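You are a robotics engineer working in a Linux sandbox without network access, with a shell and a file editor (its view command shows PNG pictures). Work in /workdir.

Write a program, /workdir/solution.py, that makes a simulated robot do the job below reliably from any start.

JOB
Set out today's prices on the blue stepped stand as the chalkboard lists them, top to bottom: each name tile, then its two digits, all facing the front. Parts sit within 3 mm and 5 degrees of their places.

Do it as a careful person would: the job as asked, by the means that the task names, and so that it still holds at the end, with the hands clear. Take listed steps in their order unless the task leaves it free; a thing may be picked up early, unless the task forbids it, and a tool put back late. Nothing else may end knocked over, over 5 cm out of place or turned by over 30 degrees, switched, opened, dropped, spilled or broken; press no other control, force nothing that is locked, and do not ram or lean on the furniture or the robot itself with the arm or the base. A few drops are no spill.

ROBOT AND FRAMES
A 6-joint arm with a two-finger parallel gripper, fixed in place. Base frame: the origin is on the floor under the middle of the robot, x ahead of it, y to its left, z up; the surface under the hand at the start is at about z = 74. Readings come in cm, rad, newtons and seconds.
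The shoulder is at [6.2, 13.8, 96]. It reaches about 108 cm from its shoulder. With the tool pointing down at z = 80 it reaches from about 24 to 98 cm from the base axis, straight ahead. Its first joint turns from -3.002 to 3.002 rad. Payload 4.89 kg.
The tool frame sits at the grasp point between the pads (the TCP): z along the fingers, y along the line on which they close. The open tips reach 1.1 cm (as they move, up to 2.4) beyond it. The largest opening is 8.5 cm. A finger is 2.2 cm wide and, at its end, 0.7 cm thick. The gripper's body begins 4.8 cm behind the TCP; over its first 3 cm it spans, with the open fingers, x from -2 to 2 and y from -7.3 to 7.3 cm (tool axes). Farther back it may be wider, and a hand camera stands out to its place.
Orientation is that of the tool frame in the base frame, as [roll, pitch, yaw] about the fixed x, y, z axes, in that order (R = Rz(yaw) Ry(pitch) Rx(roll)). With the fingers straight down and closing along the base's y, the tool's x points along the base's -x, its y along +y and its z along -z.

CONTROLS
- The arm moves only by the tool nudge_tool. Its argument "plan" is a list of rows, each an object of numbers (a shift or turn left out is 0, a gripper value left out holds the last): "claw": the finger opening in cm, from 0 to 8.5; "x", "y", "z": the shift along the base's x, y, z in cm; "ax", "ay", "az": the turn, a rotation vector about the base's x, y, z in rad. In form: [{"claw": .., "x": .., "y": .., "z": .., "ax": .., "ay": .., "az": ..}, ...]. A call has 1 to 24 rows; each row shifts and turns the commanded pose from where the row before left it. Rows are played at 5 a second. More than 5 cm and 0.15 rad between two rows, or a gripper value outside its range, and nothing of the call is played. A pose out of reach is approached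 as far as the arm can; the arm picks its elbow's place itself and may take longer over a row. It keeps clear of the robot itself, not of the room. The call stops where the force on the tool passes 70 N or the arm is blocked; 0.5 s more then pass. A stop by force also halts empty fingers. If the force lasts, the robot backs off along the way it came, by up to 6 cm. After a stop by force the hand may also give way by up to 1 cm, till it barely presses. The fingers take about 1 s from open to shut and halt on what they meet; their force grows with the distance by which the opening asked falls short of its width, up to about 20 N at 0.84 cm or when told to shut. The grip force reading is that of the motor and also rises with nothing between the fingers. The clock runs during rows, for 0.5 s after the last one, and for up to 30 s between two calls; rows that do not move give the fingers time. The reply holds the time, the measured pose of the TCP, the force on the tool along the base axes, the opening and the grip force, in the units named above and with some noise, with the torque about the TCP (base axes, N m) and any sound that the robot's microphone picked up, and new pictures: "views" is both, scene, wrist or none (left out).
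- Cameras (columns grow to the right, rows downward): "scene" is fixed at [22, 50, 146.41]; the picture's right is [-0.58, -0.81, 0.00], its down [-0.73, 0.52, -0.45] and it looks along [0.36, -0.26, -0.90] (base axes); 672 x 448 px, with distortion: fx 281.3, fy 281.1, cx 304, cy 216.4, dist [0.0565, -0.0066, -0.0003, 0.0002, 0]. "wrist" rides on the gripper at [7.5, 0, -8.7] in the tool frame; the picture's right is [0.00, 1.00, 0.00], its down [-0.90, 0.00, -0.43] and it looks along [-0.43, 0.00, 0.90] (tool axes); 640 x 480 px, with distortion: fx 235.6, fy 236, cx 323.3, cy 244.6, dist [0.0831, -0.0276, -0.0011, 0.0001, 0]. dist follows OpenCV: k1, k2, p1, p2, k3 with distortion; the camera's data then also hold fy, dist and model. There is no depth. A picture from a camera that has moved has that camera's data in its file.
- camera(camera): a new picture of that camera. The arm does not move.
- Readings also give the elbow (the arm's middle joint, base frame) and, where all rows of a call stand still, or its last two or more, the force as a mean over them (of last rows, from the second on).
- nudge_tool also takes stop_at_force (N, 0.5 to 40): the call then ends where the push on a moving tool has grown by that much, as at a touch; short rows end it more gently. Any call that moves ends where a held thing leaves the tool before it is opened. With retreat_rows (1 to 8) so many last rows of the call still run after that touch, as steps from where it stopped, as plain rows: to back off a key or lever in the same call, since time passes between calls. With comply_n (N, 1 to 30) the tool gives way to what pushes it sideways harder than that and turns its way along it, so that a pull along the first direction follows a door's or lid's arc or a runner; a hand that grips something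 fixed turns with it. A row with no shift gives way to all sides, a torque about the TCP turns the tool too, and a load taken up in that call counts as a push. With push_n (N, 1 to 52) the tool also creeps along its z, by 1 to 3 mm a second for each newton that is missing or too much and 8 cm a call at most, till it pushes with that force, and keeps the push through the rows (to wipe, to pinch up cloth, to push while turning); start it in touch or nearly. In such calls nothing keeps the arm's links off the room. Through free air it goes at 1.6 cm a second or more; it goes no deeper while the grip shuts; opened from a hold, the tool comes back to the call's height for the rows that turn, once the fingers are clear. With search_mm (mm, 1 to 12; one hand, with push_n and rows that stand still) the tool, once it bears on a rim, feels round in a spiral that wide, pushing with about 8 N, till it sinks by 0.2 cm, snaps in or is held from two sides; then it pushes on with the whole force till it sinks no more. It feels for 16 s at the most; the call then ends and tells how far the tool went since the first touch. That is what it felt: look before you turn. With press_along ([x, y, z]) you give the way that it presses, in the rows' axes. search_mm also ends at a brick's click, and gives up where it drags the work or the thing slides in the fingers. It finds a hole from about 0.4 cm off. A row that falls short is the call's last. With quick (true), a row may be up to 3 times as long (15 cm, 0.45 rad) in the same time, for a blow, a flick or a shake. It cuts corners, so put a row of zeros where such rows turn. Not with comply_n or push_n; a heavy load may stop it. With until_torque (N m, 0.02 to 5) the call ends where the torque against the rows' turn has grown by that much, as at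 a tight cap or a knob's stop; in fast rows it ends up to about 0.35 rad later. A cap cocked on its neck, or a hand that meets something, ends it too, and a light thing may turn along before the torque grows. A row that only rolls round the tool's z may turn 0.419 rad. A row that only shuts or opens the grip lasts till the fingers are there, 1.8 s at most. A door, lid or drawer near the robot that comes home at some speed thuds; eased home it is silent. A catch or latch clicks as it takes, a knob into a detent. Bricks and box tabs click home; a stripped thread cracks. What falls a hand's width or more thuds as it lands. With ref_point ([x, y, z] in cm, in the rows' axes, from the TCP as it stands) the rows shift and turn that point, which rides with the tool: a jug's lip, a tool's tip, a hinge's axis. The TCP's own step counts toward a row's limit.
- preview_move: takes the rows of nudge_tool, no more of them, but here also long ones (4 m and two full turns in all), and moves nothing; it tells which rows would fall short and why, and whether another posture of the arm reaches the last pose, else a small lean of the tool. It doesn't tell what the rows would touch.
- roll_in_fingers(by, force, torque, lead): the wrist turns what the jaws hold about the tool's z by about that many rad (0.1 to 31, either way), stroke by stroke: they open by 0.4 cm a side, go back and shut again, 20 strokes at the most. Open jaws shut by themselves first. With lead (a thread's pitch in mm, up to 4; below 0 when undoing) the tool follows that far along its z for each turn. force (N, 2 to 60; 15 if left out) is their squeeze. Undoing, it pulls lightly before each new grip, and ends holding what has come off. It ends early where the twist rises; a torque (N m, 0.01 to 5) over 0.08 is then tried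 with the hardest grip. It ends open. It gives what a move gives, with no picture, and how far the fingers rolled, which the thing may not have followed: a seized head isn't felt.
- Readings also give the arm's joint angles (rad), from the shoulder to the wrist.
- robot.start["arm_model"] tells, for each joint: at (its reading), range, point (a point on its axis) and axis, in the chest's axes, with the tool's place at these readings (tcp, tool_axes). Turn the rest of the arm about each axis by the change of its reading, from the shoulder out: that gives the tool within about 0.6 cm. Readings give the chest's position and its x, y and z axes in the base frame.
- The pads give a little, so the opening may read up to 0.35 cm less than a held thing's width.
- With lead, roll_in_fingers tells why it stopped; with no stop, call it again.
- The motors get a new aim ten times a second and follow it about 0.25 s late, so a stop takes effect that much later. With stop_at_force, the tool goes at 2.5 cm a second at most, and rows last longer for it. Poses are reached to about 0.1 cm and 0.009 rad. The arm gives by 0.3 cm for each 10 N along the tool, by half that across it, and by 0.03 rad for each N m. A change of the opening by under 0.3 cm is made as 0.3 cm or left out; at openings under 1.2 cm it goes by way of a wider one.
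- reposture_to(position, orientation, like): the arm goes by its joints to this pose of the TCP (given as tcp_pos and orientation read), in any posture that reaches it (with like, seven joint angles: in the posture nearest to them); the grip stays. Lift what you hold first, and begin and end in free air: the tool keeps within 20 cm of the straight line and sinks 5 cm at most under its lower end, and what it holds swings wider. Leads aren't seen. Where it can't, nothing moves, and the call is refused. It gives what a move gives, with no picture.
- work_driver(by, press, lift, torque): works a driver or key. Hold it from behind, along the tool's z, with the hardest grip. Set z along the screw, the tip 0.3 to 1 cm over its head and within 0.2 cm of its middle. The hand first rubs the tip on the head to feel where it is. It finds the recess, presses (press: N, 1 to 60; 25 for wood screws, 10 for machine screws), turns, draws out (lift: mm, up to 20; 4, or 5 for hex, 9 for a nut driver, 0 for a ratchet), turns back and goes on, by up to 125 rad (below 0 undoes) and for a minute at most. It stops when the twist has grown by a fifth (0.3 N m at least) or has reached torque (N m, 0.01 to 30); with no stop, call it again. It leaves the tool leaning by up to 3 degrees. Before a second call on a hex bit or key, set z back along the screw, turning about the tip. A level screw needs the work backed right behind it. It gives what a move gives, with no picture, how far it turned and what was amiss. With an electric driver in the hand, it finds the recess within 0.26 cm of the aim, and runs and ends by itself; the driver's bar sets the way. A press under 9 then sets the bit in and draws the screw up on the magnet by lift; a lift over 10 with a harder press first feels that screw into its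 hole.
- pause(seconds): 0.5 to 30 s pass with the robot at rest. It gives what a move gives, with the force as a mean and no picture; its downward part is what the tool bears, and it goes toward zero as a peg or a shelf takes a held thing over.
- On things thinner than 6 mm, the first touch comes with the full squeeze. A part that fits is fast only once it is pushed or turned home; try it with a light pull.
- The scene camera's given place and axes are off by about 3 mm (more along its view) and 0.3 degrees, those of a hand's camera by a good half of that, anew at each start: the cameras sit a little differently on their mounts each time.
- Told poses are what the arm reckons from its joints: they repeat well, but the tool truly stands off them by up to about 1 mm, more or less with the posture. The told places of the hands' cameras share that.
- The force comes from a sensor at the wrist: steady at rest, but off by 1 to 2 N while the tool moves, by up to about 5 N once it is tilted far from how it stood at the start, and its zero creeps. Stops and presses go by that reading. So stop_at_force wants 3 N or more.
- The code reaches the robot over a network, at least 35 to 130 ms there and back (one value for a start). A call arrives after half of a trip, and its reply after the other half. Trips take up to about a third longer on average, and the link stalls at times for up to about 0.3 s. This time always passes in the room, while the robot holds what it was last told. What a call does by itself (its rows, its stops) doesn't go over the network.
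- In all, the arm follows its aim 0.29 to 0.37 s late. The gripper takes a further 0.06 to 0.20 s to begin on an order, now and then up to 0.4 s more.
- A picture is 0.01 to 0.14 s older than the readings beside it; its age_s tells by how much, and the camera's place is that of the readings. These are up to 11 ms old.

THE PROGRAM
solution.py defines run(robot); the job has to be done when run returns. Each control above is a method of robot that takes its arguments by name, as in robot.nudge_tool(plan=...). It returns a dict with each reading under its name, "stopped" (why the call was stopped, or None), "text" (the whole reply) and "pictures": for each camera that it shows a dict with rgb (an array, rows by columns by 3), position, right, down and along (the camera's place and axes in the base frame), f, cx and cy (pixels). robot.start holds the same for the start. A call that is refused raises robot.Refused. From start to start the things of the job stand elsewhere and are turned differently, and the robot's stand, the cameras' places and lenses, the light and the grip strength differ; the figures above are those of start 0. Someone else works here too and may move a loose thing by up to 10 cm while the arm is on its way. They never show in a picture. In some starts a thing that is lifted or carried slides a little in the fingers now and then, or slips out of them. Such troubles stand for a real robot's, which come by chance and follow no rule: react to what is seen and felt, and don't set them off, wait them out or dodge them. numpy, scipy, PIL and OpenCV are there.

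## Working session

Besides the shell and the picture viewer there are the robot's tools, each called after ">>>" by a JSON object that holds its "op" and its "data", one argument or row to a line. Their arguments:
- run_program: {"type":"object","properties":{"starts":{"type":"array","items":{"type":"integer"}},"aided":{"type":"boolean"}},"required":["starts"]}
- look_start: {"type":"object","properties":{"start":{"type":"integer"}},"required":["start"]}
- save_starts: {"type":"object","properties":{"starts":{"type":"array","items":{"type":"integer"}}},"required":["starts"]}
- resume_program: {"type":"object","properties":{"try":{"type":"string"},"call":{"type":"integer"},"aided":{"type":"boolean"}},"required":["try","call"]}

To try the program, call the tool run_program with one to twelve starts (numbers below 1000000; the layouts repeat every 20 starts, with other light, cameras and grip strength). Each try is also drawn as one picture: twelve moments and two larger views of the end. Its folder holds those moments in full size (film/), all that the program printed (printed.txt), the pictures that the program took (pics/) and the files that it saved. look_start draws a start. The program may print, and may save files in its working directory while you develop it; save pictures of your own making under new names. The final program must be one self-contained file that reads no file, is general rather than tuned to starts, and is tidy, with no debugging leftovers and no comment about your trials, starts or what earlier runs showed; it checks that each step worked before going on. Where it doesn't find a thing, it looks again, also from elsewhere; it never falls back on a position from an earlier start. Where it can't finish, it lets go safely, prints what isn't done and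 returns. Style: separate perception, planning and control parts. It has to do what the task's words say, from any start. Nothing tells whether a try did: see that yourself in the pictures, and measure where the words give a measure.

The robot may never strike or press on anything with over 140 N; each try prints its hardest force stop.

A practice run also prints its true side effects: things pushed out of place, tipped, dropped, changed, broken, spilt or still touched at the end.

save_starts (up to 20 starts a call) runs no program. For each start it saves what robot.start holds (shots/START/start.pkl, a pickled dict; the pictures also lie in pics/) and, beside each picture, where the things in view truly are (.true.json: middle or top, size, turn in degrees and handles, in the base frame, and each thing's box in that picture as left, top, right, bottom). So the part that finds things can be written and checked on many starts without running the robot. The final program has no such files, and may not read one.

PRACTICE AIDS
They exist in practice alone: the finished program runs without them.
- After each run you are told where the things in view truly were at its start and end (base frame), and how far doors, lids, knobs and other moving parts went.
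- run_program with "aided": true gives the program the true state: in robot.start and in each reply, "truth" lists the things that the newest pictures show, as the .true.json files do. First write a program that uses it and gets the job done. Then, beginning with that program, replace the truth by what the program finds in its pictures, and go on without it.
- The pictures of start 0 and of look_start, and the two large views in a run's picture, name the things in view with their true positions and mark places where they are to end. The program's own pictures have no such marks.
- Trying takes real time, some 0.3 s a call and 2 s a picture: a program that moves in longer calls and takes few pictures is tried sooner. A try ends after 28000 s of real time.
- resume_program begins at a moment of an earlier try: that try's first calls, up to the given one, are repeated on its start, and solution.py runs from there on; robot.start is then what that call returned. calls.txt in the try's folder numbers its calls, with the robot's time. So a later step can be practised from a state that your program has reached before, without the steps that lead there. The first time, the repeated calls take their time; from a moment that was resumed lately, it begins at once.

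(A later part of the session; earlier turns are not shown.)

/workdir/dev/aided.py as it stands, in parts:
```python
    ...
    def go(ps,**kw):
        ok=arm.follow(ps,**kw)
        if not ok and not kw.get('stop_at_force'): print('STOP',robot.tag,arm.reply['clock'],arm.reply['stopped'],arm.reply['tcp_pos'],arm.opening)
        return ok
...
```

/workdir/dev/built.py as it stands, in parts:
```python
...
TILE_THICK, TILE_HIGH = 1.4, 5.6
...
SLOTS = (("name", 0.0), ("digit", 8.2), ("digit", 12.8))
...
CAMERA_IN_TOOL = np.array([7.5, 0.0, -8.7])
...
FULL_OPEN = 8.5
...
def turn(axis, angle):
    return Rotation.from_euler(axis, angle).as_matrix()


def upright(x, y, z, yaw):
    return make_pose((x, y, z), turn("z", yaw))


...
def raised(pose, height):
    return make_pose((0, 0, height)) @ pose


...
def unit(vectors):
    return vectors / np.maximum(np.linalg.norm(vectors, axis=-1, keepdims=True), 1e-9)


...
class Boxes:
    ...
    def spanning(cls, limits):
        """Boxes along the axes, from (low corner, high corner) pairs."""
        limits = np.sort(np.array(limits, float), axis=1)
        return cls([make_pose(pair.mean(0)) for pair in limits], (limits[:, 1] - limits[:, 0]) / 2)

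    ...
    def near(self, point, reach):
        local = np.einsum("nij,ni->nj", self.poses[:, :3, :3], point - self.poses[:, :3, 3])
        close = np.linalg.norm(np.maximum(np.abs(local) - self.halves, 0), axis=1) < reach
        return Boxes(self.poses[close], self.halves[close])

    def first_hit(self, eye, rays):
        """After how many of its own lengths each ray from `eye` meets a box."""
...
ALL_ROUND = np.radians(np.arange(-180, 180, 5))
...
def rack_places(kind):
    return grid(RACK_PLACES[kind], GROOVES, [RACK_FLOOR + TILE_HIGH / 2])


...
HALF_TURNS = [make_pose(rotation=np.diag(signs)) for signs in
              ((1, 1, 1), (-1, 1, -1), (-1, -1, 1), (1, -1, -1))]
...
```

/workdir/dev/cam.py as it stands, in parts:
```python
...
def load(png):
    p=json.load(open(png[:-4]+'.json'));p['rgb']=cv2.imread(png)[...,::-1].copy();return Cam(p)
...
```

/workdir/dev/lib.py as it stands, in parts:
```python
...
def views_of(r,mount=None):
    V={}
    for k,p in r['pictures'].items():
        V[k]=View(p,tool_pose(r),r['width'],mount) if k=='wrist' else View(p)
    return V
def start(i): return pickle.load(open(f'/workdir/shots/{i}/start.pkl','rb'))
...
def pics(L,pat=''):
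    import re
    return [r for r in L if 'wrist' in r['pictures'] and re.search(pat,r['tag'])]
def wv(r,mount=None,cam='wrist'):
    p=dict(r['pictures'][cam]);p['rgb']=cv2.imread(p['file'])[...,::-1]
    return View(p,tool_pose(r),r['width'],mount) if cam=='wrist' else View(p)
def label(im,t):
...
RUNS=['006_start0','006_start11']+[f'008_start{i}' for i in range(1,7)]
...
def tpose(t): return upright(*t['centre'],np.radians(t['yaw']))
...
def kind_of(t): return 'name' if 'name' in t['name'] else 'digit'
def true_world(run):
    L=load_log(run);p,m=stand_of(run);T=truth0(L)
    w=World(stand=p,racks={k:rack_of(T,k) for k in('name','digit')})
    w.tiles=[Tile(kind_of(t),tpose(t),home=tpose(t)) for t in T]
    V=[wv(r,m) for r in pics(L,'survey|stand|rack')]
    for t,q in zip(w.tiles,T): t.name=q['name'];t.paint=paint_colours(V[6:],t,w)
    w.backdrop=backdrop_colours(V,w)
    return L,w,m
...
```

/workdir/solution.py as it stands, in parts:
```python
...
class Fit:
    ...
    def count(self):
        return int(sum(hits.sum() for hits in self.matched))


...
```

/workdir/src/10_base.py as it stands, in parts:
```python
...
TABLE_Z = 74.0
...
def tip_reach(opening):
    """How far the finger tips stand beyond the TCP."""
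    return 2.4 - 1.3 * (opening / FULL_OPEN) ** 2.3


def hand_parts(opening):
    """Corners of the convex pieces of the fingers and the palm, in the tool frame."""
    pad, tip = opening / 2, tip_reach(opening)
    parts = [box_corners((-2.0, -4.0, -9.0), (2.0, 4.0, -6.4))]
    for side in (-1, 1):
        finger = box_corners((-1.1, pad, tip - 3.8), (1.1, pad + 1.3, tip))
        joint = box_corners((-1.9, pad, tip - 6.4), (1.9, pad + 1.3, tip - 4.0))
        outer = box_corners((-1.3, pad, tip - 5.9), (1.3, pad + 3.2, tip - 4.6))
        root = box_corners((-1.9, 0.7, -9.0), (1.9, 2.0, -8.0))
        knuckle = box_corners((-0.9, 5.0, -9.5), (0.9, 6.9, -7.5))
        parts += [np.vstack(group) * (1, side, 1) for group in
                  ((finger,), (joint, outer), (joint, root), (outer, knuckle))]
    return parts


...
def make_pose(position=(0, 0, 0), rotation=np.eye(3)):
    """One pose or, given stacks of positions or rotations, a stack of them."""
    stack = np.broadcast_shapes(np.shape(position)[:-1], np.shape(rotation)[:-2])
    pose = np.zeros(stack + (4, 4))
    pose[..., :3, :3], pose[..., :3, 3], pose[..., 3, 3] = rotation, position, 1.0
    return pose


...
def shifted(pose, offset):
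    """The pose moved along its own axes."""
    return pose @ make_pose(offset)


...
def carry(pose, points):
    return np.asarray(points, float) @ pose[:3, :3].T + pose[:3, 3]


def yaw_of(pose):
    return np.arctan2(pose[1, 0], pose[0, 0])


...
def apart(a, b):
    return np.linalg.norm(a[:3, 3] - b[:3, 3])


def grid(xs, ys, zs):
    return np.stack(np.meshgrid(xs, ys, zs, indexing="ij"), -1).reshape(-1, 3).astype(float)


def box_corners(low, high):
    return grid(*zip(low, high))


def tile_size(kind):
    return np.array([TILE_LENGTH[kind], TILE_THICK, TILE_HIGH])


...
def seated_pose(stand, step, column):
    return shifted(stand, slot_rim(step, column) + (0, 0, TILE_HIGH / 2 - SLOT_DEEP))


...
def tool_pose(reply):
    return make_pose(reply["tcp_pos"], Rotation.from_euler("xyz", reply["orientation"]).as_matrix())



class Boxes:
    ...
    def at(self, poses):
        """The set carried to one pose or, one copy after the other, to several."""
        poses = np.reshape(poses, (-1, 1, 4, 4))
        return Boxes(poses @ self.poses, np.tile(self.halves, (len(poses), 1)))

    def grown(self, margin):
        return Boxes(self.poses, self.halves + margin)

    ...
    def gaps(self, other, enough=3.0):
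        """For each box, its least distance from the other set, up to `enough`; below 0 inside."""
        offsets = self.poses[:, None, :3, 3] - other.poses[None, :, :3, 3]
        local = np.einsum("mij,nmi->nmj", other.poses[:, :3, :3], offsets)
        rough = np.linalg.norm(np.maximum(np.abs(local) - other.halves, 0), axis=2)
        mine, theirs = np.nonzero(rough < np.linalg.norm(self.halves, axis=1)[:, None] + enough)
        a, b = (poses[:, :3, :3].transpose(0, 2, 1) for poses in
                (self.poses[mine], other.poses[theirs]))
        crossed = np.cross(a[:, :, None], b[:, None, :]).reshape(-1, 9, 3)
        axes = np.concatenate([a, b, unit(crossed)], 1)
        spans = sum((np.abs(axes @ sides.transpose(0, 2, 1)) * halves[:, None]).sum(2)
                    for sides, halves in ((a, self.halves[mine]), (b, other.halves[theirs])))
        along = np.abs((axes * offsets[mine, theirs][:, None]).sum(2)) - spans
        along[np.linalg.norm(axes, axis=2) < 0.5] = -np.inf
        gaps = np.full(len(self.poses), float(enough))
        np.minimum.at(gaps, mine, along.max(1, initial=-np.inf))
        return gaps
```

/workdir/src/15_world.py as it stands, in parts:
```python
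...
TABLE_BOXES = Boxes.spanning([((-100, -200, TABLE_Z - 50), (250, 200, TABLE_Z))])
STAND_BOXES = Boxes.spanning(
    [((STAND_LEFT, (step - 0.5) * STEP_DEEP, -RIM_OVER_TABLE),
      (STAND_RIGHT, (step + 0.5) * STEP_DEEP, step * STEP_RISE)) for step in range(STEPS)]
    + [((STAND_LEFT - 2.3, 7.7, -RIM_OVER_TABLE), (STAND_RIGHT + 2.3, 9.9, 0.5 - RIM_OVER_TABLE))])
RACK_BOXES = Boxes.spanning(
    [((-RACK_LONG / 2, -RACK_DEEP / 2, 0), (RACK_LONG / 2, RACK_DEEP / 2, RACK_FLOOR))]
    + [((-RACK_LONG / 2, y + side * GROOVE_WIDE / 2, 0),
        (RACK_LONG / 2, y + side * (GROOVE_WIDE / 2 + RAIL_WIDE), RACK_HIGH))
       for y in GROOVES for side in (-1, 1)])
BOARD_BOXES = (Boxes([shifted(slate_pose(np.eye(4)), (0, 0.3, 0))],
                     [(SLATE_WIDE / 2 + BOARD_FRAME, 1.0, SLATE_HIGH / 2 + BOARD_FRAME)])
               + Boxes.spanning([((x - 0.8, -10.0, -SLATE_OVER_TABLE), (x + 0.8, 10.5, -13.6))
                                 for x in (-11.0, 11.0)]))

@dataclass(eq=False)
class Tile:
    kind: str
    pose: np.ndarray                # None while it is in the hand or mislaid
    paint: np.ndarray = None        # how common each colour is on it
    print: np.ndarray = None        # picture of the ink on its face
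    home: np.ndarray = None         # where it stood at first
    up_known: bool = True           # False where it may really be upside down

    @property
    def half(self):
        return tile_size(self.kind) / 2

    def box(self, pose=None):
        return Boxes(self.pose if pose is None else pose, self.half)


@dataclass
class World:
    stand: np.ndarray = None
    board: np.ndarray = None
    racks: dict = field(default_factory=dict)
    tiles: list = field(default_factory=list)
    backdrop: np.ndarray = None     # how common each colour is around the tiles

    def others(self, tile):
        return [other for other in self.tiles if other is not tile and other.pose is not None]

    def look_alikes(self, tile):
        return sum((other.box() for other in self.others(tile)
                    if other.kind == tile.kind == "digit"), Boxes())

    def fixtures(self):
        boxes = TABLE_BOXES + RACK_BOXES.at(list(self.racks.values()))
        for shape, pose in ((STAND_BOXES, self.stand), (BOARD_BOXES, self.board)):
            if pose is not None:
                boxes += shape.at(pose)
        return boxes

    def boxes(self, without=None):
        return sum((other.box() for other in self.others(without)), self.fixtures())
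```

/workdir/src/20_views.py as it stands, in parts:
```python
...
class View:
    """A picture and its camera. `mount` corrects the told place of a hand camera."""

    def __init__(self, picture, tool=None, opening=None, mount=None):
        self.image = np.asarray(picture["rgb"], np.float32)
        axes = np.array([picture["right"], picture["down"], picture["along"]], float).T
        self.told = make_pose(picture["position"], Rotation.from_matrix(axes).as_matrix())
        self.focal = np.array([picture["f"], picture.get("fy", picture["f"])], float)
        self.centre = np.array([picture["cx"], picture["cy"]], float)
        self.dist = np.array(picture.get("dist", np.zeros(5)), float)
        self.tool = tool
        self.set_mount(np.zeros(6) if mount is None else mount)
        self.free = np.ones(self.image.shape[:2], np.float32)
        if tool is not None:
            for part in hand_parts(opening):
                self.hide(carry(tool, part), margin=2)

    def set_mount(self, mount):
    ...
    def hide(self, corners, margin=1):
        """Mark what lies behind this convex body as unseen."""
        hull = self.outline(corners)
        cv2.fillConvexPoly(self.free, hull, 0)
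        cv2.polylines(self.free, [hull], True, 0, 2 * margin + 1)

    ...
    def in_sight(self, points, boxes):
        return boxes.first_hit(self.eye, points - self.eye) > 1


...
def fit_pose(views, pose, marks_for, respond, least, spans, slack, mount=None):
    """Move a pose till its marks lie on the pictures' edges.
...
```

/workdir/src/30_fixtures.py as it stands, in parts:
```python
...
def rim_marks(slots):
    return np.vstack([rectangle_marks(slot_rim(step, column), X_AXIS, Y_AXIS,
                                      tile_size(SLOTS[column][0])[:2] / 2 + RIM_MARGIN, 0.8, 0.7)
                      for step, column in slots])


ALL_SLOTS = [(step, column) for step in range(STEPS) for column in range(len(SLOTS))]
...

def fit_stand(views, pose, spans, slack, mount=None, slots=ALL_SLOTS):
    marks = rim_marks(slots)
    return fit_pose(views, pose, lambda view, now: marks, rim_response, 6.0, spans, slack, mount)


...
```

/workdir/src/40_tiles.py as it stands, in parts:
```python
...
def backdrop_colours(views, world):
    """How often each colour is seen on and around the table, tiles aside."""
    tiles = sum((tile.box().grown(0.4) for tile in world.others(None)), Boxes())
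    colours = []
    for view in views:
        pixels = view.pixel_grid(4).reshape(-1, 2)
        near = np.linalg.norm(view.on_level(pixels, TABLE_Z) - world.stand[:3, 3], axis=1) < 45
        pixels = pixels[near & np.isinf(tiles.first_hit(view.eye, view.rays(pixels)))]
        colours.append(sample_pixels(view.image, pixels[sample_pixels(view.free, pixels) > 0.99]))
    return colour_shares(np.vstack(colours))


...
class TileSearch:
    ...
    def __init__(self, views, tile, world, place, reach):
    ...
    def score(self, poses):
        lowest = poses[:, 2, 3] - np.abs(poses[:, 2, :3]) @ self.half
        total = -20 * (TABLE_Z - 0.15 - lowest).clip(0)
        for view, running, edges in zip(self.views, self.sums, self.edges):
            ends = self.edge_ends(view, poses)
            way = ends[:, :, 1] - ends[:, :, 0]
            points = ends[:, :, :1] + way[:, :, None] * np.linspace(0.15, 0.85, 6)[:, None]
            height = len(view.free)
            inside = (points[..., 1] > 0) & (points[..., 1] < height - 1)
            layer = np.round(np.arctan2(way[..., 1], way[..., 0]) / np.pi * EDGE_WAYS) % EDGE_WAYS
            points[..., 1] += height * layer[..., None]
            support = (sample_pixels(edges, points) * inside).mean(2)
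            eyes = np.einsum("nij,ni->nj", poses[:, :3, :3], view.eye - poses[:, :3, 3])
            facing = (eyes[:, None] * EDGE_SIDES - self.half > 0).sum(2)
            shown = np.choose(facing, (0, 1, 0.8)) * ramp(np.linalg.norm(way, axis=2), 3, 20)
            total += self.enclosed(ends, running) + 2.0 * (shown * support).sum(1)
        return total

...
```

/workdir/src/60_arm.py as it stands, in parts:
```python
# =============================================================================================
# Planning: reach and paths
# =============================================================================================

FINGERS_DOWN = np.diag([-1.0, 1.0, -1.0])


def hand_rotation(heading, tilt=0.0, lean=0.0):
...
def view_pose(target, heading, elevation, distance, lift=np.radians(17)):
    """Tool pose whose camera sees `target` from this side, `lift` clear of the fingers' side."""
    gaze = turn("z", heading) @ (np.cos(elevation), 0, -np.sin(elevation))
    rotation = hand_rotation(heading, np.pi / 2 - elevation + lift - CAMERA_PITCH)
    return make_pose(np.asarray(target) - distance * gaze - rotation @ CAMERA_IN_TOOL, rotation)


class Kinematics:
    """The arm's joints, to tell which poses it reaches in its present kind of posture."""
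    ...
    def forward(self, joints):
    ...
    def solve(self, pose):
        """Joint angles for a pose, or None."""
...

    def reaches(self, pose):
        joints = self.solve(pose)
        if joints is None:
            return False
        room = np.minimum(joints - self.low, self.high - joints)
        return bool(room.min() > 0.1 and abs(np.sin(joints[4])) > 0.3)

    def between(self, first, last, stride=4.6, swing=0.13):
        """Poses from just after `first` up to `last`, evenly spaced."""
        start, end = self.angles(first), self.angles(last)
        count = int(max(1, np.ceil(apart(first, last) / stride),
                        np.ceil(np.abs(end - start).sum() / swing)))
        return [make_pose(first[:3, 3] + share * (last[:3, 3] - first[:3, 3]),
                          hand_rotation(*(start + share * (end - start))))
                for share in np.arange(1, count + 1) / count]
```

```bash
cd /workdir && cp -r src dev/src_v1 && python - <<'E'
import re
def sub(f,a,b,n=1):
    s=open(f).read(); assert s.count(a)>=1,(f,a); open(f,'w').write(s.replace(a,b) if n==0 else s.replace(a,b,n))
# ---- base
sub('src/10_base.py','''def hand_parts(opening):
    """Corners of the convex pieces of the fingers and the palm, in the tool frame."""
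    pad, tip = opening / 2, tip_reach(opening)
    parts = [box_corners((-2.0, -4.0, -9.0), (2.0, 4.0, -6.4))]
''','''def hand_parts(opening):
    """Corners of the convex pieces of the palm and, after it, the fingers, in the tool frame."""
    pad, tip = opening / 2, tip_reach(opening)
    parts = [box_corners((-2.0, -4.0, -9.0), (2.0, 4.0, -6.4))]
''')
sub('src/10_base.py','''def grid(xs, ys, zs):''','''def turned(a, b):
    return Rotation.from_matrix(a[:3, :3] @ b[:3, :3].T).magnitude()


def agree(a, b, distance, degrees):
    return apart(a, b) < distance and turned(a, b) < np.radians(degrees)


def lowest_point(poses, half):
    return poses[..., 2, 3] - np.abs(poses[..., 2, :3]) @ half


def grid(xs, ys, zs):''')
sub('src/10_base.py','''.as_matrix())



class Boxes''','''.as_matrix())


class Boxes''')
sub('src/10_base.py','''        np.minimum.at(gaps, mine, along.max(1, initial=-np.inf))
        return gaps
''','''        np.minimum.at(gaps, mine, along.max(1, initial=-np.inf))
        return gaps

    def room(self, poses, obstacles, enough=3.0):
        """The set's least distance from the obstacles when it is at each of these poses."""
        poses = np.reshape(poses, (-1, 4, 4))
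        return np.concatenate([self.at(poses[first:first + 200]).gaps(obstacles, enough)
                               for first in range(0, len(poses), 200)]
                              ).reshape(len(poses), -1).min(1)
''')
sub('src/10_base.py','''        offsets = self.poses[:, None, :3, 3] - other.poses[None, :, :3, 3]
        local = np.einsum("mij,nmi->nmj", other.poses[:, :3, :3], offsets)
        rough = np.linalg.norm(np.maximum(np.abs(local) - other.halves, 0), axis=2)
        mine, theirs = np.nonzero(rough < np.linalg.norm(self.halves, axis=1)[:, None] + enough)
''','''        offsets = self.poses[None, :, :3, 3] - other.poses[:, None, :3, 3]
        local = np.abs(offsets @ other.poses[:, :3, :3]) - other.halves[:, None]
        rough = np.linalg.norm(np.maximum(local, 0), axis=2)
        theirs, mine = np.nonzero(rough < np.linalg.norm(self.halves, axis=1) + enough)
''')
sub('src/10_base.py','offsets[mine, theirs][:, None]','offsets[theirs, mine][:, None]')
# ---- world
s=open('src/15_world.py').read()
s=s[:s.index('@dataclass(eq=False)')]+'''@dataclass(eq=False)
class Tile:
    kind: str
    place: np.ndarray               # where it stands at first, in the frame of its rack
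    pose: np.ndarray = None         # None while it is in the hand or mislaid
    last_seen: np.ndarray = None    # where to look for it when it is mislaid
    up_known: bool = True           # False where it may really be upside down
    paint: np.ndarray = None        # how common each colour is on it
    print: np.ndarray = None        # picture of the ink on its face

    @property
    def half(self):
        return tile_size(self.kind) / 2

    def box(self, pose=None):
        return Boxes(self.pose if pose is None else pose, self.half)

    def mislay(self, place):
        self.pose, self.last_seen = None, np.array(place)

    def stands_at(self, pose):
        return self.pose is not None and self.up_known and agree(self.pose, pose, 0.5, 6)


@dataclass
class World:
    stand: np.ndarray = None
    board: np.ndarray = None
    racks: dict = field(default_factory=dict)
    tiles: list = field(default_factory=list)
    backdrop: np.ndarray = None     # how common each colour is around the tiles

    def home(self, tile):
        return shifted(self.racks[tile.kind], tile.place)

    def others(self, tile=None):
        return [other for other in self.tiles if other is not tile and other.pose is not None]

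    def look_alikes(self, tile):
        return sum((other.box() for other in self.others(tile)
                    if other.kind == tile.kind == "digit"), Boxes())

    def things(self, without=None):
        """All that stands on the table."""
        boxes = RACK_BOXES.at(list(self.racks.values()))
        for shape, pose in ((STAND_BOXES, self.stand), (BOARD_BOXES, self.board)):
            if pose is not None:
                boxes += shape.at(pose)
        return sum((other.box() for other in self.others(without)), boxes)

    def boxes(self, without=None):
        return TABLE_BOXES + self.things(without)
'''
open('src/15_world.py','w').write(s)
sub('src/40_tiles.py','world.others(None)','world.others()')
sub('src/40_tiles.py','''        lowest = poses[:, 2, 3] - np.abs(poses[:, 2, :3]) @ self.half
        total = -20 * (TABLE_Z - 0.15 - lowest).clip(0)
''','''        total = -20 * (TABLE_Z - 0.15 - lowest_point(poses, self.half)).clip(0)
''')
# ---- views
sub('src/20_views.py','''    def __init__(self, picture, tool=None, opening=None, mount=None):''','''    def __init__(self, picture, hidden_by=(), mount=None):''')
sub('src/20_views.py','''        self.tool = tool
''','')
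sub('src/20_views.py','''        if tool is not None:
            for part in hand_parts(opening):
                self.hide(carry(tool, part), margin=2)
''','''        for corners in hidden_by:
            self.hide(corners, margin=2)
''')
sub('dev/lib.py',"V[k]=View(p,tool_pose(r),r['width'],mount) if k=='wrist' else View(p)","V[k]=View(p,[carry(tool_pose(r),c) for c in hand_parts(r['width'])],mount) if k=='wrist' else View(p)")
sub('dev/lib.py',"def wv(r,mount=None,cam='wrist'):","def wv(r,mount=None,cam='wrist',palm=False):")
sub('dev/lib.py',"return View(p,tool_pose(r),r['width'],mount) if cam=='wrist' else View(p)","return View(p,[carry(tool_pose(r),c) for c in hand_parts(r['width'])[:1 if palm else 99]],mount) if cam=='wrist' else View(p)")
sub('dev/lib.py',"w.tiles=[Tile(kind_of(t),tpose(t),home=tpose(t)) for t in T]","w.tiles=[Tile(kind_of(t),carry(np.linalg.inv(w.racks[kind_of(t)]),t['centre']),tpose(t)) for t in T]")
sub('src/30_fixtures.py','''def fit_stand(views, pose, spans, slack, mount=None, slots=ALL_SLOTS):
    marks = rim_marks(slots)
    return fit_pose(views, pose, lambda view, now: marks, rim_response, 6.0, spans, slack, mount)
''','''def fit_stand(views, pose, spans, slack, cover, mount=None):
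    """Fit the stand by those rims of its slots that it and the boxes in `cover` leave in sight."""
    marks = rim_marks(ALL_SLOTS)
    solid = cover.grown(0.12) + STAND_BOXES.at(pose).grown(-0.1)
    return fit_pose(views, pose, lambda view, now: marks[view.in_sight(carry(pose, marks[:, 0]), solid)],
                    rim_response, 6.0, spans, slack, mount)
''')
E
cat > dev/t19.py <<'E'
from lib import *
for run in RUNS[:5]:
    L,w,m=true_world(run);st=w.stand;out=[]
    placed=Boxes()
    for r in pics(L,'over'):
        n=int(r['tag'].split()[0]);k='name' if n%3==0 else 'digit'
        held=Boxes(tool_pose(r)@make_pose((0,0,3.2)),tile_size(k)/2)
        v=wv(r,m);t=time.time()
        f=fit_stand([v],st,(4,2.5,2),(.2,.2,.1,0,0,.005),placed+held)
        d=np.linalg.inv(seated_pose(st,4-n//3,n%3))@seated_pose(f.pose,4-n//3,n%3)
        out.append(np.r_[d[:3,3]*10,np.degrees(yaw_of(d)),f.share,f.seen,time.time()-t])
        placed+=Boxes(seated_pose(st,4-n//3,n%3),tile_size(k)/2)
    out=np.array(out);print(run,'mean',out.mean(0).round(2),'sd',out.std(0).round(2)[:5],'min',out.min(0).round(2)[4:6])
print(out.round(2))
E
python dev/t19.py
```

```text
006_start0 mean [-0.01 -0.09 -0.18 -0.03  0.78 81.9   0.01] sd [0.27 0.17 0.23 0.07 0.36] min [0. 0.]
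006_start11 mean [-0.01 -0.05  0.06 -0.02  0.63 73.57  0.01] sd [0.42 0.21 0.26 0.06 0.43] min [0. 0.]
008_start1 mean [ 0.02 -0.06 -0.14 -0.05  0.66 77.87  0.01] sd [0.23 0.25 0.24 0.06 0.41] min [0. 0.]
008_start2 mean [ 0.08 -0.03 -0.01 -0.02  0.68 77.64  0.01] sd [0.37 0.33 0.33 0.05 0.31] min [0. 0.]
008_start3 mean [ 0.07 -0.08 -0.13 -0.03  0.56 64.93  0.01] sd [0.2  0.28 0.26 0.05 0.46] min [0. 0.]
[[  0.     0.     0.    -0.     0.     0.     0.01]
 [  0.     0.     0.    -0.     0.     0.     0.01]
 [  0.04   0.01   0.04  -0.01   1.   217.     0.01]
 [  0.04   0.14  -0.05  -0.     0.38  45.     0.01]
 [ -0.41  -0.12   0.14   0.03   1.   166.     0.01]
 [  0.39  -0.63  -0.05  -0.01   1.    23.     0.01]
 [  0.08   0.09   0.15  -0.06   0.94 216.     0.01]
 [  0.     0.     0.    -0.     0.     0.     0.01]
 [ -0.1    0.33   0.1   -0.03   0.95 173.     0.01]
 [  0.     0.     0.    -0.     0.     6.     0.01]
 [ -0.16   0.26  -0.06   0.01   0.94 115.     0.01]
 [  0.     0.     0.    -0.     0.     0.     0.01]
 [  0.12  -0.4   -0.79  -0.13   0.95 182.     0.01]
 [  0.     0.     0.    -0.     0.     0.     0.01]
 [  0.05  -0.32  -0.58  -0.12   0.99 132.     0.01]
 [  0.     0.     0.    -0.     0.    10.     0.01]
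 [ -0.19  -0.26  -0.55  -0.16   1.    80.     0.01]
 [  0.22   0.44  -0.07   0.02   1.    18.     0.01]
 [  0.18  -0.33  -0.67  -0.12   0.94 144.     0.01]
 [ -0.     0.     0.    -0.     0.     0.     0.01]
 [  0.     0.     0.    -0.     0.     0.     0.01]
 [  0.51   0.27   0.01   0.01   1.    15.     0.01]
 [  0.39  -0.72  -0.5   -0.02   0.87  91.     0.01]
 [  0.2   -0.01  -0.08  -0.     0.23  13.     0.01]
 [  0.06  -0.47  -0.39  -0.1    0.93  70.     0.02]
 [ -0.     0.     0.    -0.     0.     0.     0.01]
 [  0.47  -0.54  -0.26  -0.1    0.95  37.     0.01]]
```

```bash
cd /workdir && python - <<'E'
s=open('src/60_arm.py').read()
s=s.replace("# Planning: reach and paths","# Planning: reach")
a=s.index('    def reaches(self, pose):');b=s.index('    def between(')
s=s[:a]+'''    def links(self, pose):
        """Boxes round the forearm and wrist with the tool at a pose; None if that is out of reach."""
        joints = self.solve(pose)
        if joints is None or abs(np.sin(joints[4])) < 0.3:
            return None
        if np.minimum(joints - self.low, self.high - joints).min() < 0.1:
            return None
        tool, points, axes = self.forward(joints)
        corner = points[4] + axes[4] * ((points[5] - points[4]) @ axes[4])
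        chain = np.array([points[2], points[3], points[4], corner, carry(tool, (0, 0, -19.0))])
        ways = np.diff(chain, axis=0)
        along, across = unit(ways), axes[[2, 4, 3, 4]]
        across = unit(across - along * (across * along).sum(1, keepdims=True))
        return Boxes(make_pose(chain[:-1] + ways / 2,
                               np.stack([along, across, np.cross(along, across)], -1)),
                     np.linalg.norm(ways, axis=1)[:, None] * (0.5, 0, 0) + LINK_RADIUS)

'''+s[b:]
s=s.replace('''FINGERS_DOWN = np.diag([-1.0, 1.0, -1.0])
''','''FINGERS_DOWN = np.diag([-1.0, 1.0, -1.0])
LINK_RADIUS = 4.8
''')
open('src/60_arm.py','w').write(s)
E
cat > src/65_plan.py <<'E'


# =============================================================================================
# Planning: routes, viewpoints and grips
# =============================================================================================

HOVER = 6.0                 # the hand looks at a tile from this far before it takes it
OVER = 3.8                  # a held tile is looked at this far over where it is to go
ROUTE_ROOM, GRIP_ROOM = 2.0, 0.15
MOST_TILT = np.radians(56)
TOP_GRIP = 3.3              # height of the TCP over the middle of a tile that is held to be set
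NEAREST_TO_BASE = 22.0

# The ways a tile can rest on the table, and how many regrips each is from standing upright.
RESTS = [np.eye(3), turn("y", np.pi / 2), turn("y", -np.pi / 2),
         turn("x", np.pi / 2), turn("x", -np.pi / 2), turn("x", np.pi)]
REGRIPS = {"digit": (0, 1, 1, 1, 1, 2), "name": (0, 1, 1, 2, 2, 2)}


def body_boxes():
    return Boxes.spanning([((-2.0, -7.3, -10.0), (2.0, 7.3, -4.8)),
                           ((-3.8, -3.8, -15.0), (3.8, 3.8, -7.8)),
                           ((3.8, -1.9, -12.8), (10.0, 1.9, -8.0)),
                           ((-6.2, -3.0, -12.8), (-3.8, 3.0, -7.8))])


def hand_boxes(opening, shut=None):
    """The hand in the tool frame, with the room that its fingers sweep down to `shut`."""
    shut = opening if shut is None else shut
    inner, outer, tip = shut / 2, opening / 2, tip_reach(shut)
    pieces = ((1.1, 0.8, tip - 3.8, tip), (1.9, 1.6, -4.8, tip - 3.8), (1.3, 3.2, -4.9, tip - 4.6))
    return body_boxes() + Boxes.spanning(
        [((-wide, side * inner, back), (wide, side * (outer + thick), front))
         for wide, thick, back, front in pieces for side in (-1, 1)])


def tilt_of(poses):
    return np.arccos(np.clip(-poses[..., 2, 2], -1, 1))


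def resting_pose(tile, rest, spot=(0, 0), yaw=0.0):
    return make_pose((*spot[:2], TABLE_Z + np.abs(rest[2]) @ tile.half), turn("z", yaw) @ rest)


def sample_grips(half, axis):
    """Tool poses in a tile's frame that close along one of its axes, and how well each holds."""
    first, second = np.delete(np.eye(3), axis, 0)
    angles = np.radians(np.arange(0, 360, 7.5))[:, None]
    ways = np.tile(np.cos(angles) * first + np.sin(angles) * second, (2, 1))
    closing = np.repeat([1, -1], len(angles))[:, None] * np.eye(3)[axis]
    rotations = np.stack([np.cross(closing, ways), closing, ways], -1)[:, None]
    shares = np.linspace(-0.9, 0.9, 13)
    tips = grid(shares, shares, [0]) @ [first, second, first] * half
    grips = make_pose(tips - ways[:, None] * tip_reach(2 * half[axis]), rotations)

    pad = grid(np.linspace(-0.9, 0.9, 5), [0], -np.arange(0.15, 3.7, 0.35))
    points = tips[:, None] + pad @ rotations.swapaxes(2, 3)
    touch = (np.abs(points) < half - 0.1).all(-1)
    area = touch.mean(-1) * 2.2 * 3.75
    lever = np.linalg.norm((points * touch[..., None]).sum(2), axis=2) / touch.sum(2).clip(1)
    firm = area > 0.9
    return grips[firm], (np.minimum(area, 3.0) / 3 - 0.06 * half[0] * lever)[firm]


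@dataclass
class Move:
    """How to take a tile, and where to stand it."""
    grip: np.ndarray        # the tool's pose in the tile's frame
    width: float
    opening: float
    spot: np.ndarray = None     # a pose on the table; None where the tile goes right to its goal


class Planner:
    def __init__(self, kinematics, world):
        self.kinematics, self.world = kinematics, world
        self.random = np.random.default_rng(0)

    def reaches(self, *poses):
        """Whether the arm gets to all these poses with its links clear of things."""
        things = self.world.boxes()
        for pose in poses:
            wrist = carry(pose, (0, 0, -24.0))
            if np.linalg.norm(wrist[:2] - self.kinematics.base) < NEAREST_TO_BASE:
                return False
            links = self.kinematics.links(pose)
            if links is None or links.gaps(things).min() < 0.5:
                return False
        return True

    def lifted(self, pose, z):
        """The pose at height z at least, drawn toward the robot as far as the reach demands."""
        pose = raised(pose, max(z - pose[2, 3], 0))
        inward = unit(self.kinematics.base - pose[:2, 3])
        for _ in range(8):
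            if self.kinematics.links(pose) is not None:
                break
            pose[:2, 3] += 2.0 * inward
        return pose

    def route(self, start, goal, shape, via=None):
        """Waypoints that take the shape clear of things, by way of `via` if they can; or None."""
        level = max(start[2, 3], goal[2, 3])
        rises = (0.0, 2.0, 5.0, 9.0, 14.0, 20.0)

        def candidates():
            for rise in () if via is None else rises[:4]:
                z = start[2, 3] + rise
                yield [self.lifted(start, z), make_pose((*via[:2], z), goal[:3, :3]),
                       self.lifted(goal, z), goal]
            yield [goal]
            for rise in rises:
                yield [self.lifted(start, level + rise), self.lifted(goal, level + rise), goal]
            hub = self.kinematics.rest_tool
            yield [self.lifted(start, level + 9), hub, self.lifted(goal, level + 9), goal]

        things = self.world.boxes()
        for wanted in (ROUTE_ROOM, 0.5):
            for waypoints in candidates():
                poses = np.array([start] + [pose for ends in zip([start] + waypoints, waypoints)
                                            for pose in self.kinematics.between(*ends, stride=1.5)])
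                room = shape.room(poses, things)
                gone = np.linalg.norm(poses[:, None, :3, 3] - poses[[0, -1], :3, 3], axis=2)
                needed = (room[[0, -1]] + 0.15 * (gone - 3).clip(0)).min(1).clip(None, wanted)
                if (room > needed - 0.1).all() and self.reaches(*poses[:0:-3]):
                    return waypoints
        return None

    def vantage(self, target, heading, elevation, distance, shape):
        """A free tool pose from which the camera sees a target about as wished, or None."""
        changes = grid(np.arange(-0.9, 0.91, 0.15), np.arange(-0.15, 0.76, 0.15), (0, 4, 8))
        things = self.world.boxes()
        for swing, rise, back in changes[np.argsort(np.abs(changes) @ (1, 1.2, 0.06))]:
            pose = view_pose(target, heading + swing, min(elevation + rise, 1.5), distance + back)
            eye = carry(pose, CAMERA_IN_TOOL)
            in_sight = things.first_hit(eye, unit(target - eye)[None])[0] > distance + back - 9
            if in_sight and shape.room(pose, things, 4.0)[0] > 3.5 and self.reaches(pose):
                return pose
        return None

    def next_move(self, tile, goal, parking=False):
        """The move to the goal if one grip does it, else a move toward standing upright, or None."""
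        return (None if parking else self.direct_move(tile, goal)) or self.regrip_move(tile)

    def can_take(self, tile, grip):
        tool = tile.pose @ grip
        return self.reaches(tool, shifted(tool, (0, 0, -HOVER)))

    def can_set(self, tile, tool):
        """Whether the hand has room to hold a tile by its faces at this pose and to let go."""
        room = hand_boxes(TILE_THICK + 0.8, TILE_THICK).room(tool, self.world.boxes(tile))[0]
        return room > -0.05 and self.reaches(tool, raised(tool, OVER))

    def direct_move(self, tile, goal):
        if not tile.up_known or tile.pose[2, 2] < np.cos(MOST_TILT):
            return None
        things = self.world.boxes(tile)
        for along in np.array([0, 0.2, -0.2, 0.4, -0.4]) * tile.half[0]:
            for opening, side in ((3.4, 1), (3.4, -1), (2.4, 1), (2.4, -1)):
                grip = make_pose((along, 0, TOP_GRIP), np.diag([side, -side, -1.0]))
                if (hand_boxes(opening, TILE_THICK).room(tile.pose @ grip, things)[0] > GRIP_ROOM
                        and self.can_take(tile, grip) and self.can_set(tile, goal @ grip)):
                    return Move(grip, TILE_THICK, opening)
        return None

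    def grips(self, tile):
        """Moves with a grip that has room where the tile is, each with its merit."""
        things = self.world.things(tile).near(tile.pose[:3, 3], 25.0)
        for axis in np.flatnonzero(2 * tile.half < FULL_OPEN - 1.5):
            width = 2 * tile.half[axis]
            grips, merits = sample_grips(tile.half, axis)
            tools = tile.pose @ grips
            keep = tilt_of(tools) < MOST_TILT
            if keep.any():
                keep[keep] = ((hand_boxes(width + 1.8, width).room(tools[keep], TABLE_BOXES) > GRIP_ROOM)
                              & (body_boxes().room(grips[keep], tile.box(np.eye(4))) > 0.4))
            for play in (1.8, 0.9) if keep.any() else ():
                room = hand_boxes(width + play, width).room(tools[keep], things, 0.8)
                merit = merits[keep] + room + 0.3 * play - 0.5 * tilt_of(tools[keep]) ** 2
                fits = room > GRIP_ROOM
                yield grips[keep][fits], merit[fits], width, width + play

    def regrip_move(self, tile):
        options = []
        for grips, merits, width, opening in self.grips(tile):
            for rest, regrips in zip(RESTS, REGRIPS[tile.kind]) if len(grips) else ():
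                tools = resting_pose(tile, rest) @ grips
                fits = ((tilt_of(tools) < MOST_TILT)
                        & (hand_boxes(opening, width).room(tools, TABLE_BOXES) > 2 * GRIP_ROOM))
                scores = (merits - 0.5 * tilt_of(tools) ** 2 - 1.5 * regrips
                          + self.random.normal(0, 0.03, len(grips)))
                options += [(score, Move(grip, width, opening), rest)
                            for score, grip in zip(scores[fits], grips[fits])]
        tried = set()
        for _, move, rest in sorted(options, key=lambda option: -option[0]):
            key = (move.grip[:3, :3].tobytes(), rest.tobytes())
            if key not in tried and self.can_take(tile, move.grip):
                move.spot = self.free_spot(tile, move, rest, tile.pose @ move.grip)
                if move.spot is not None:
                    return move
            tried.add(key)
        return None

    def free_spot(self, tile, move, rest, tool):
        """A pose on the bare table before the stand, in a given rest, for a tile held so; or None."""
        places = carry(self.world.stand, grid(np.arange(-14, 27, 5), (-11, -14, -17), [0]))
        spots = np.array([resting_pose(tile, rest, place, yaw)
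                          for place in places for yaw in ALL_ROUND[::4]])
        tools = spots @ move.grip
        things = self.world.things(tile)
        around = tile.box(np.eye(4)).room(spots, things, 10.0)
        swing = Rotation.from_matrix(tools[:, :3, :3] @ tool[:3, :3].T).magnitude()
        facing = (spots[:, :2, 1] * unit(spots[:, :2, 3])).sum(1)
        scores = (0.3 * around + facing - 0.4 * swing
                  - 0.03 * np.linalg.norm(tools[:, :3, 3] - tool[:3, 3], axis=1))
        fits = (around > 4.0) & (hand_boxes(move.opening).room(tools, things) > ROUTE_ROOM)
        for index in [index for index in np.argsort(-scores) if fits[index]][:60]:
            tool = tools[index]
            if self.reaches(tool, raised(tool, OVER), shifted(tool, (0, 0, -HOVER))):
                return spots[index]
        return None
E
cat > dev/t20.py <<'E'
from lib import *
LAY=pickle.load(open('dev/layouts.pkl','rb'))
def world_of(i):
    l=LAY[i];w=World(stand=l['stand'],board=l['board'])
    if w.board is None or i==16: w.board=l['stand']@upright(33,31,12.85,0)
    for k in('name','digit'):
        T=[t for t in l['T'] if 'rack' not in t['name'] and kind_of(t)==k]
        p=l['racks'][k][1]
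        if np.linalg.norm(p[:2,3]-np.mean([t['centre'] for t in T],0)[:2])>10:
            c=np.mean([t['centre'] for t in T],0);p=upright(c[0],c[1],74,np.radians(T[0]['yaw']))
        if p[:3,0]@w.stand[:3,0]<0: p=p@HALF_TURNS[2]
        w.racks[k]=p
        w.tiles+=[Tile(k,q,shifted(p,q)) for q in rack_places(k)]
    return w,Planner(Kinematics(start(i)),w)
if __name__=='__main__':
  for i in range(20):
    w,P=world_of(i);t0=time.time();msg=[]
    free={k:[t for t in w.tiles if t.kind==k] for k in('name','digit')}
    rnd=np.random.default_rng(i);at=P.kinematics.rest_tool;lens=[]
    for n in range(15):
        step,col=4-n//3,n%3;k=SLOTS[col][0]
        t=free[k].pop(rnd.integers(len(free[k])));goal=seated_pose(w.stand,step,col)
        m=P.direct_move(t,goal)
        if m is None: msg.append(f'{n} nomove');continue
        g=t.pose@m.grip;h=shifted(g,(0,0,-HOVER))
        r=P.route(at,h,hand_boxes(3.4))
        if r is None: msg.append(f'{n} noroute1')
        t.pose=None
        s=P.lifted(g,82.2+6.1);over=raised(goal@m.grip,OVER)
        r2=P.route(s,over,hand_boxes(1.4)+t.box(np.linalg.inv(m.grip)),carry(w.stand,(SLOTS[col][1],-8,0)))
        if r2 is None: msg.append(f'{n} noroute2')
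        else: lens.append((len(r or []),len(r2),round(r2[0][2,3]-88.3),int(m.grip[0,0])))
        t.pose=goal;at=raised(goal@m.grip,HOVER)
    print(i,round(time.time()-t0,1),msg,[l for l in lens if l[1:]!=(4,0,1)],[l[0] for l in lens])
E
python dev/t20.py
```

```text
0 0.8 [] [(1, 4, 9, 1), (1, 4, 2, 1), (3, 4, 2, 1), (1, 4, 0, -1), (3, 3, 14, -1), (3, 4, 0, -1), (3, 4, 9, 1), (3, 4, 2, 1)] [1, 1, 3, 3, 1, 1, 3, 1, 1, 3, 3, 3, 3, 3, 3]
1 0.7 [] [(1, 4, 5, 1), (1, 4, 2, 1), (3, 4, 5, 1), (3, 4, 2, 1), (3, 4, 2, 1)] [1, 1, 1, 3, 1, 3, 3, 3, 1, 3, 3, 3, 3, 3, 3]
2 0.7 [] [(1, 4, 9, 1), (1, 4, 2, 1), (3, 4, 2, 1), (3, 4, 9, 1), (3, 4, 9, 1), (3, 4, 2, 1)] [1, 1, 1, 3, 3, 3, 3, 1, 3, 3, 3, 3, 3, 3, 3]
3 0.7 [] [(1, 4, 5, 1), (3, 4, 2, 1), (3, 4, 5, 1), (1, 4, 2, 1)] [1, 3, 1, 3, 3, 3, 3, 3, 3, 3, 3, 3, 3, 1, 3]
4 0.8 [] [(1, 4, 5, 1), (1, 4, 2, 1), (3, 4, 5, 1), (3, 4, 2, 1)] [1, 1, 1, 3, 3, 3, 3, 3, 3, 3, 3, 3, 1, 3, 3]
5 0.7 [] [(1, 4, 5, 1), (1, 4, 2, 1), (3, 4, 2, 1), (3, 4, 2, 1)] [1, 1, 1, 3, 3, 1, 3, 3, 3, 3, 3, 3, 3, 3, 3]
6 0.8 [] [(1, 4, 5, 1), (1, 4, 2, 1), (3, 4, 2, 1), (3, 3, 11, 1), (3, 3, 14, 1), (3, 4, 5, 1), (3, 4, 2, 1)] [1, 1, 1, 3, 3, 1, 3, 3, 3, 3, 3, 3, 3, 3, 3]
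7 0.7 [] [(1, 4, 5, 1), (1, 4, 2, 1), (3, 4, 2, 1), (3, 4, 5, 1), (3, 4, 2, 1)] [1, 1, 1, 3, 3, 3, 3, 3, 1, 3, 1, 3, 3, 3, 1]
8 0.7 [] [(1, 4, 5, 1), (1, 4, 2, 1), (3, 4, 2, 1), (3, 4, 2, 1)] [1, 1, 1, 3, 3, 3, 3, 3, 3, 3, 3, 1, 3, 3, 1]
9 0.7 [] [(1, 4, 5, 1), (1, 4, 2, 1), (3, 4, 2, 1), (3, 4, 9, 1), (3, 4, 2, 1)] [1, 1, 1, 3, 1, 3, 3, 3, 3, 3, 3, 3, 3, 3, 1]
10 0.8 [] [(1, 4, 5, 1), (1, 4, 2, 1), (3, 4, 9, 1), (1, 4, 2, 1)] [1, 1, 1, 3, 3, 1, 3, 3, 3, 3, 3, 3, 3, 1, 3]
11 0.7 [] [(1, 4, 5, 1), (3, 4, 2, 1), (3, 4, 5, 1), (3, 4, 5, 1)] [1, 3, 1, 1, 3, 3, 3, 3, 3, 3, 3, 3, 3, 3, 3]
12 0.7 [] [(1, 4, 5, 1), (1, 4, 2, 1), (3, 4, 2, 1), (1, 4, 2, 1)] [1, 1, 1, 3, 1, 3, 3, 3, 3, 3, 1, 3, 3, 1, 1]
13 0.7 [] [(1, 4, 5, 1), (1, 4, 2, 1), (3, 4, 2, 1), (3, 4, 2, 1)] [1, 1, 1, 1, 3, 3, 1, 3, 3, 3, 3, 3, 3, 3, 3]
14 0.6 [] [(1, 4, 5, 1), (1, 4, 2, 1), (3, 4, 5, 1), (3, 4, 2, 1)] [1, 1, 1, 3, 1, 3, 3, 3, 1, 3, 3, 3, 3, 3, 3]
15 0.7 [] [(1, 4, 5, 1), (1, 4, 2, 1), (3, 4, 5, 1), (3, 4, 5, 1), (1, 4, 2, 1)] [1, 1, 1, 3, 3, 3, 3, 3, 3, 3, 3, 3, 3, 1, 3]
16 0.9 [] [(1, 4, 5, 1), (1, 4, 2, 1), (3, 4, 2, 1), (3, 4, 2, 1), (3, 4, 2, 1), (3, 4, 5, 1), (3, 4, 9, 1), (3, 4, 2, 1)] [1, 1, 1, 3, 3, 1, 3, 3, 3, 3, 3, 3, 3, 3, 3]
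17 0.8 [] [(1, 4, 9, 1), (1, 4, 2, 1), (3, 3, 11, 1), (3, 4, 2, 1), (3, 4, 9, -1), (3, 4, 2, 1)] [1, 1, 1, 3, 3, 1, 3, 1, 1, 3, 1, 3, 3, 3, 1]
18 0.8 ['2 nomove'] [(3, 4, 5, 1), (3, 4, 2, 1), (3, 4, 2, 1), (3, 4, 5, 1), (3, 4, 5, 1), (3, 4, 2, 1)] [3, 3, 3, 3, 3, 3, 3, 3, 3, 3, 3, 3, 3, 3]
19 0.8 [] [(1, 4, 5, 1), (1, 4, 2, 1), (3, 4, 5, 1), (3, 4, 2, 1)] [1, 1, 1, 3, 3, 1, 3, 1, 3, 3, 1, 3, 3, 3, 1]
```

```bash
cd /workdir && cat > dev/t21.py <<'E'
from t20 import *
for i in range(20):
    w,P=world_of(i);bad=[];mr=[]
    for j,t in enumerate(w.tiles):
        goal=seated_pose(w.stand,2,0 if t.kind=='name' else 1)
        m=P.direct_move(t,goal)
        if m is None or m.grip[0,0]<0 or m.opening<3 or m.grip[0,3]!=0:
            g=t.pose@make_pose((0,0,3.3),np.diag([1,-1,-1.]));K=P.kinematics
            l=K.links(g)
            bad.append((j,None if m is None else (m.grip[0,0],m.opening),ps(t.pose),hand_boxes(3.4).room(g,w.boxes(t)).round(1).tolist(),K.solve(g) if l is None else l.gaps(w.boxes()).round(1)))
    for b in bad: print(i,b)
E
python dev/t21.py
```

```text
0 (9, (np.float64(-1.0), 3.4), '(60.65,8.03,77.40,-16.0)', [2.9], array([-0.1  ,  0.435,  1.993,  2.428,  1.571, -2.963]))
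0 (12, (np.float64(-1.0), 3.4), '(66.99,6.21,77.40,-16.0)', [2.9], array([-0.12 ,  0.541,  1.808,  2.349,  1.571, -2.983]))
0 (15, (np.float64(-1.0), 3.4), '(73.34,4.39,77.40,-16.0)', [2.9], array([-0.136,  0.653,  1.605,  2.258,  1.571, -2.999]))
4 (17, (np.float64(1.0), 3.4), '(96.52,11.76,77.40,-51.0)', [2.9], array([3., 3., 3., 3.]))
18 (8, None, '(68.75,-41.07,77.40,-72.0)', [-0.3], array([3., 3., 3., 3.]))
18 (17, (np.float64(1.0), 3.4), '(74.87,-59.90,77.40,-72.0)', [2.2], array([3., 3., 3., 3.]))
19 (2, (np.float64(1.0), 3.4), '(42.38,84.63,77.40,-62.0)', [2.9], array([ 1.019,  1.414,  0.099,  1.512,  1.57 , -1.04 ]))
```

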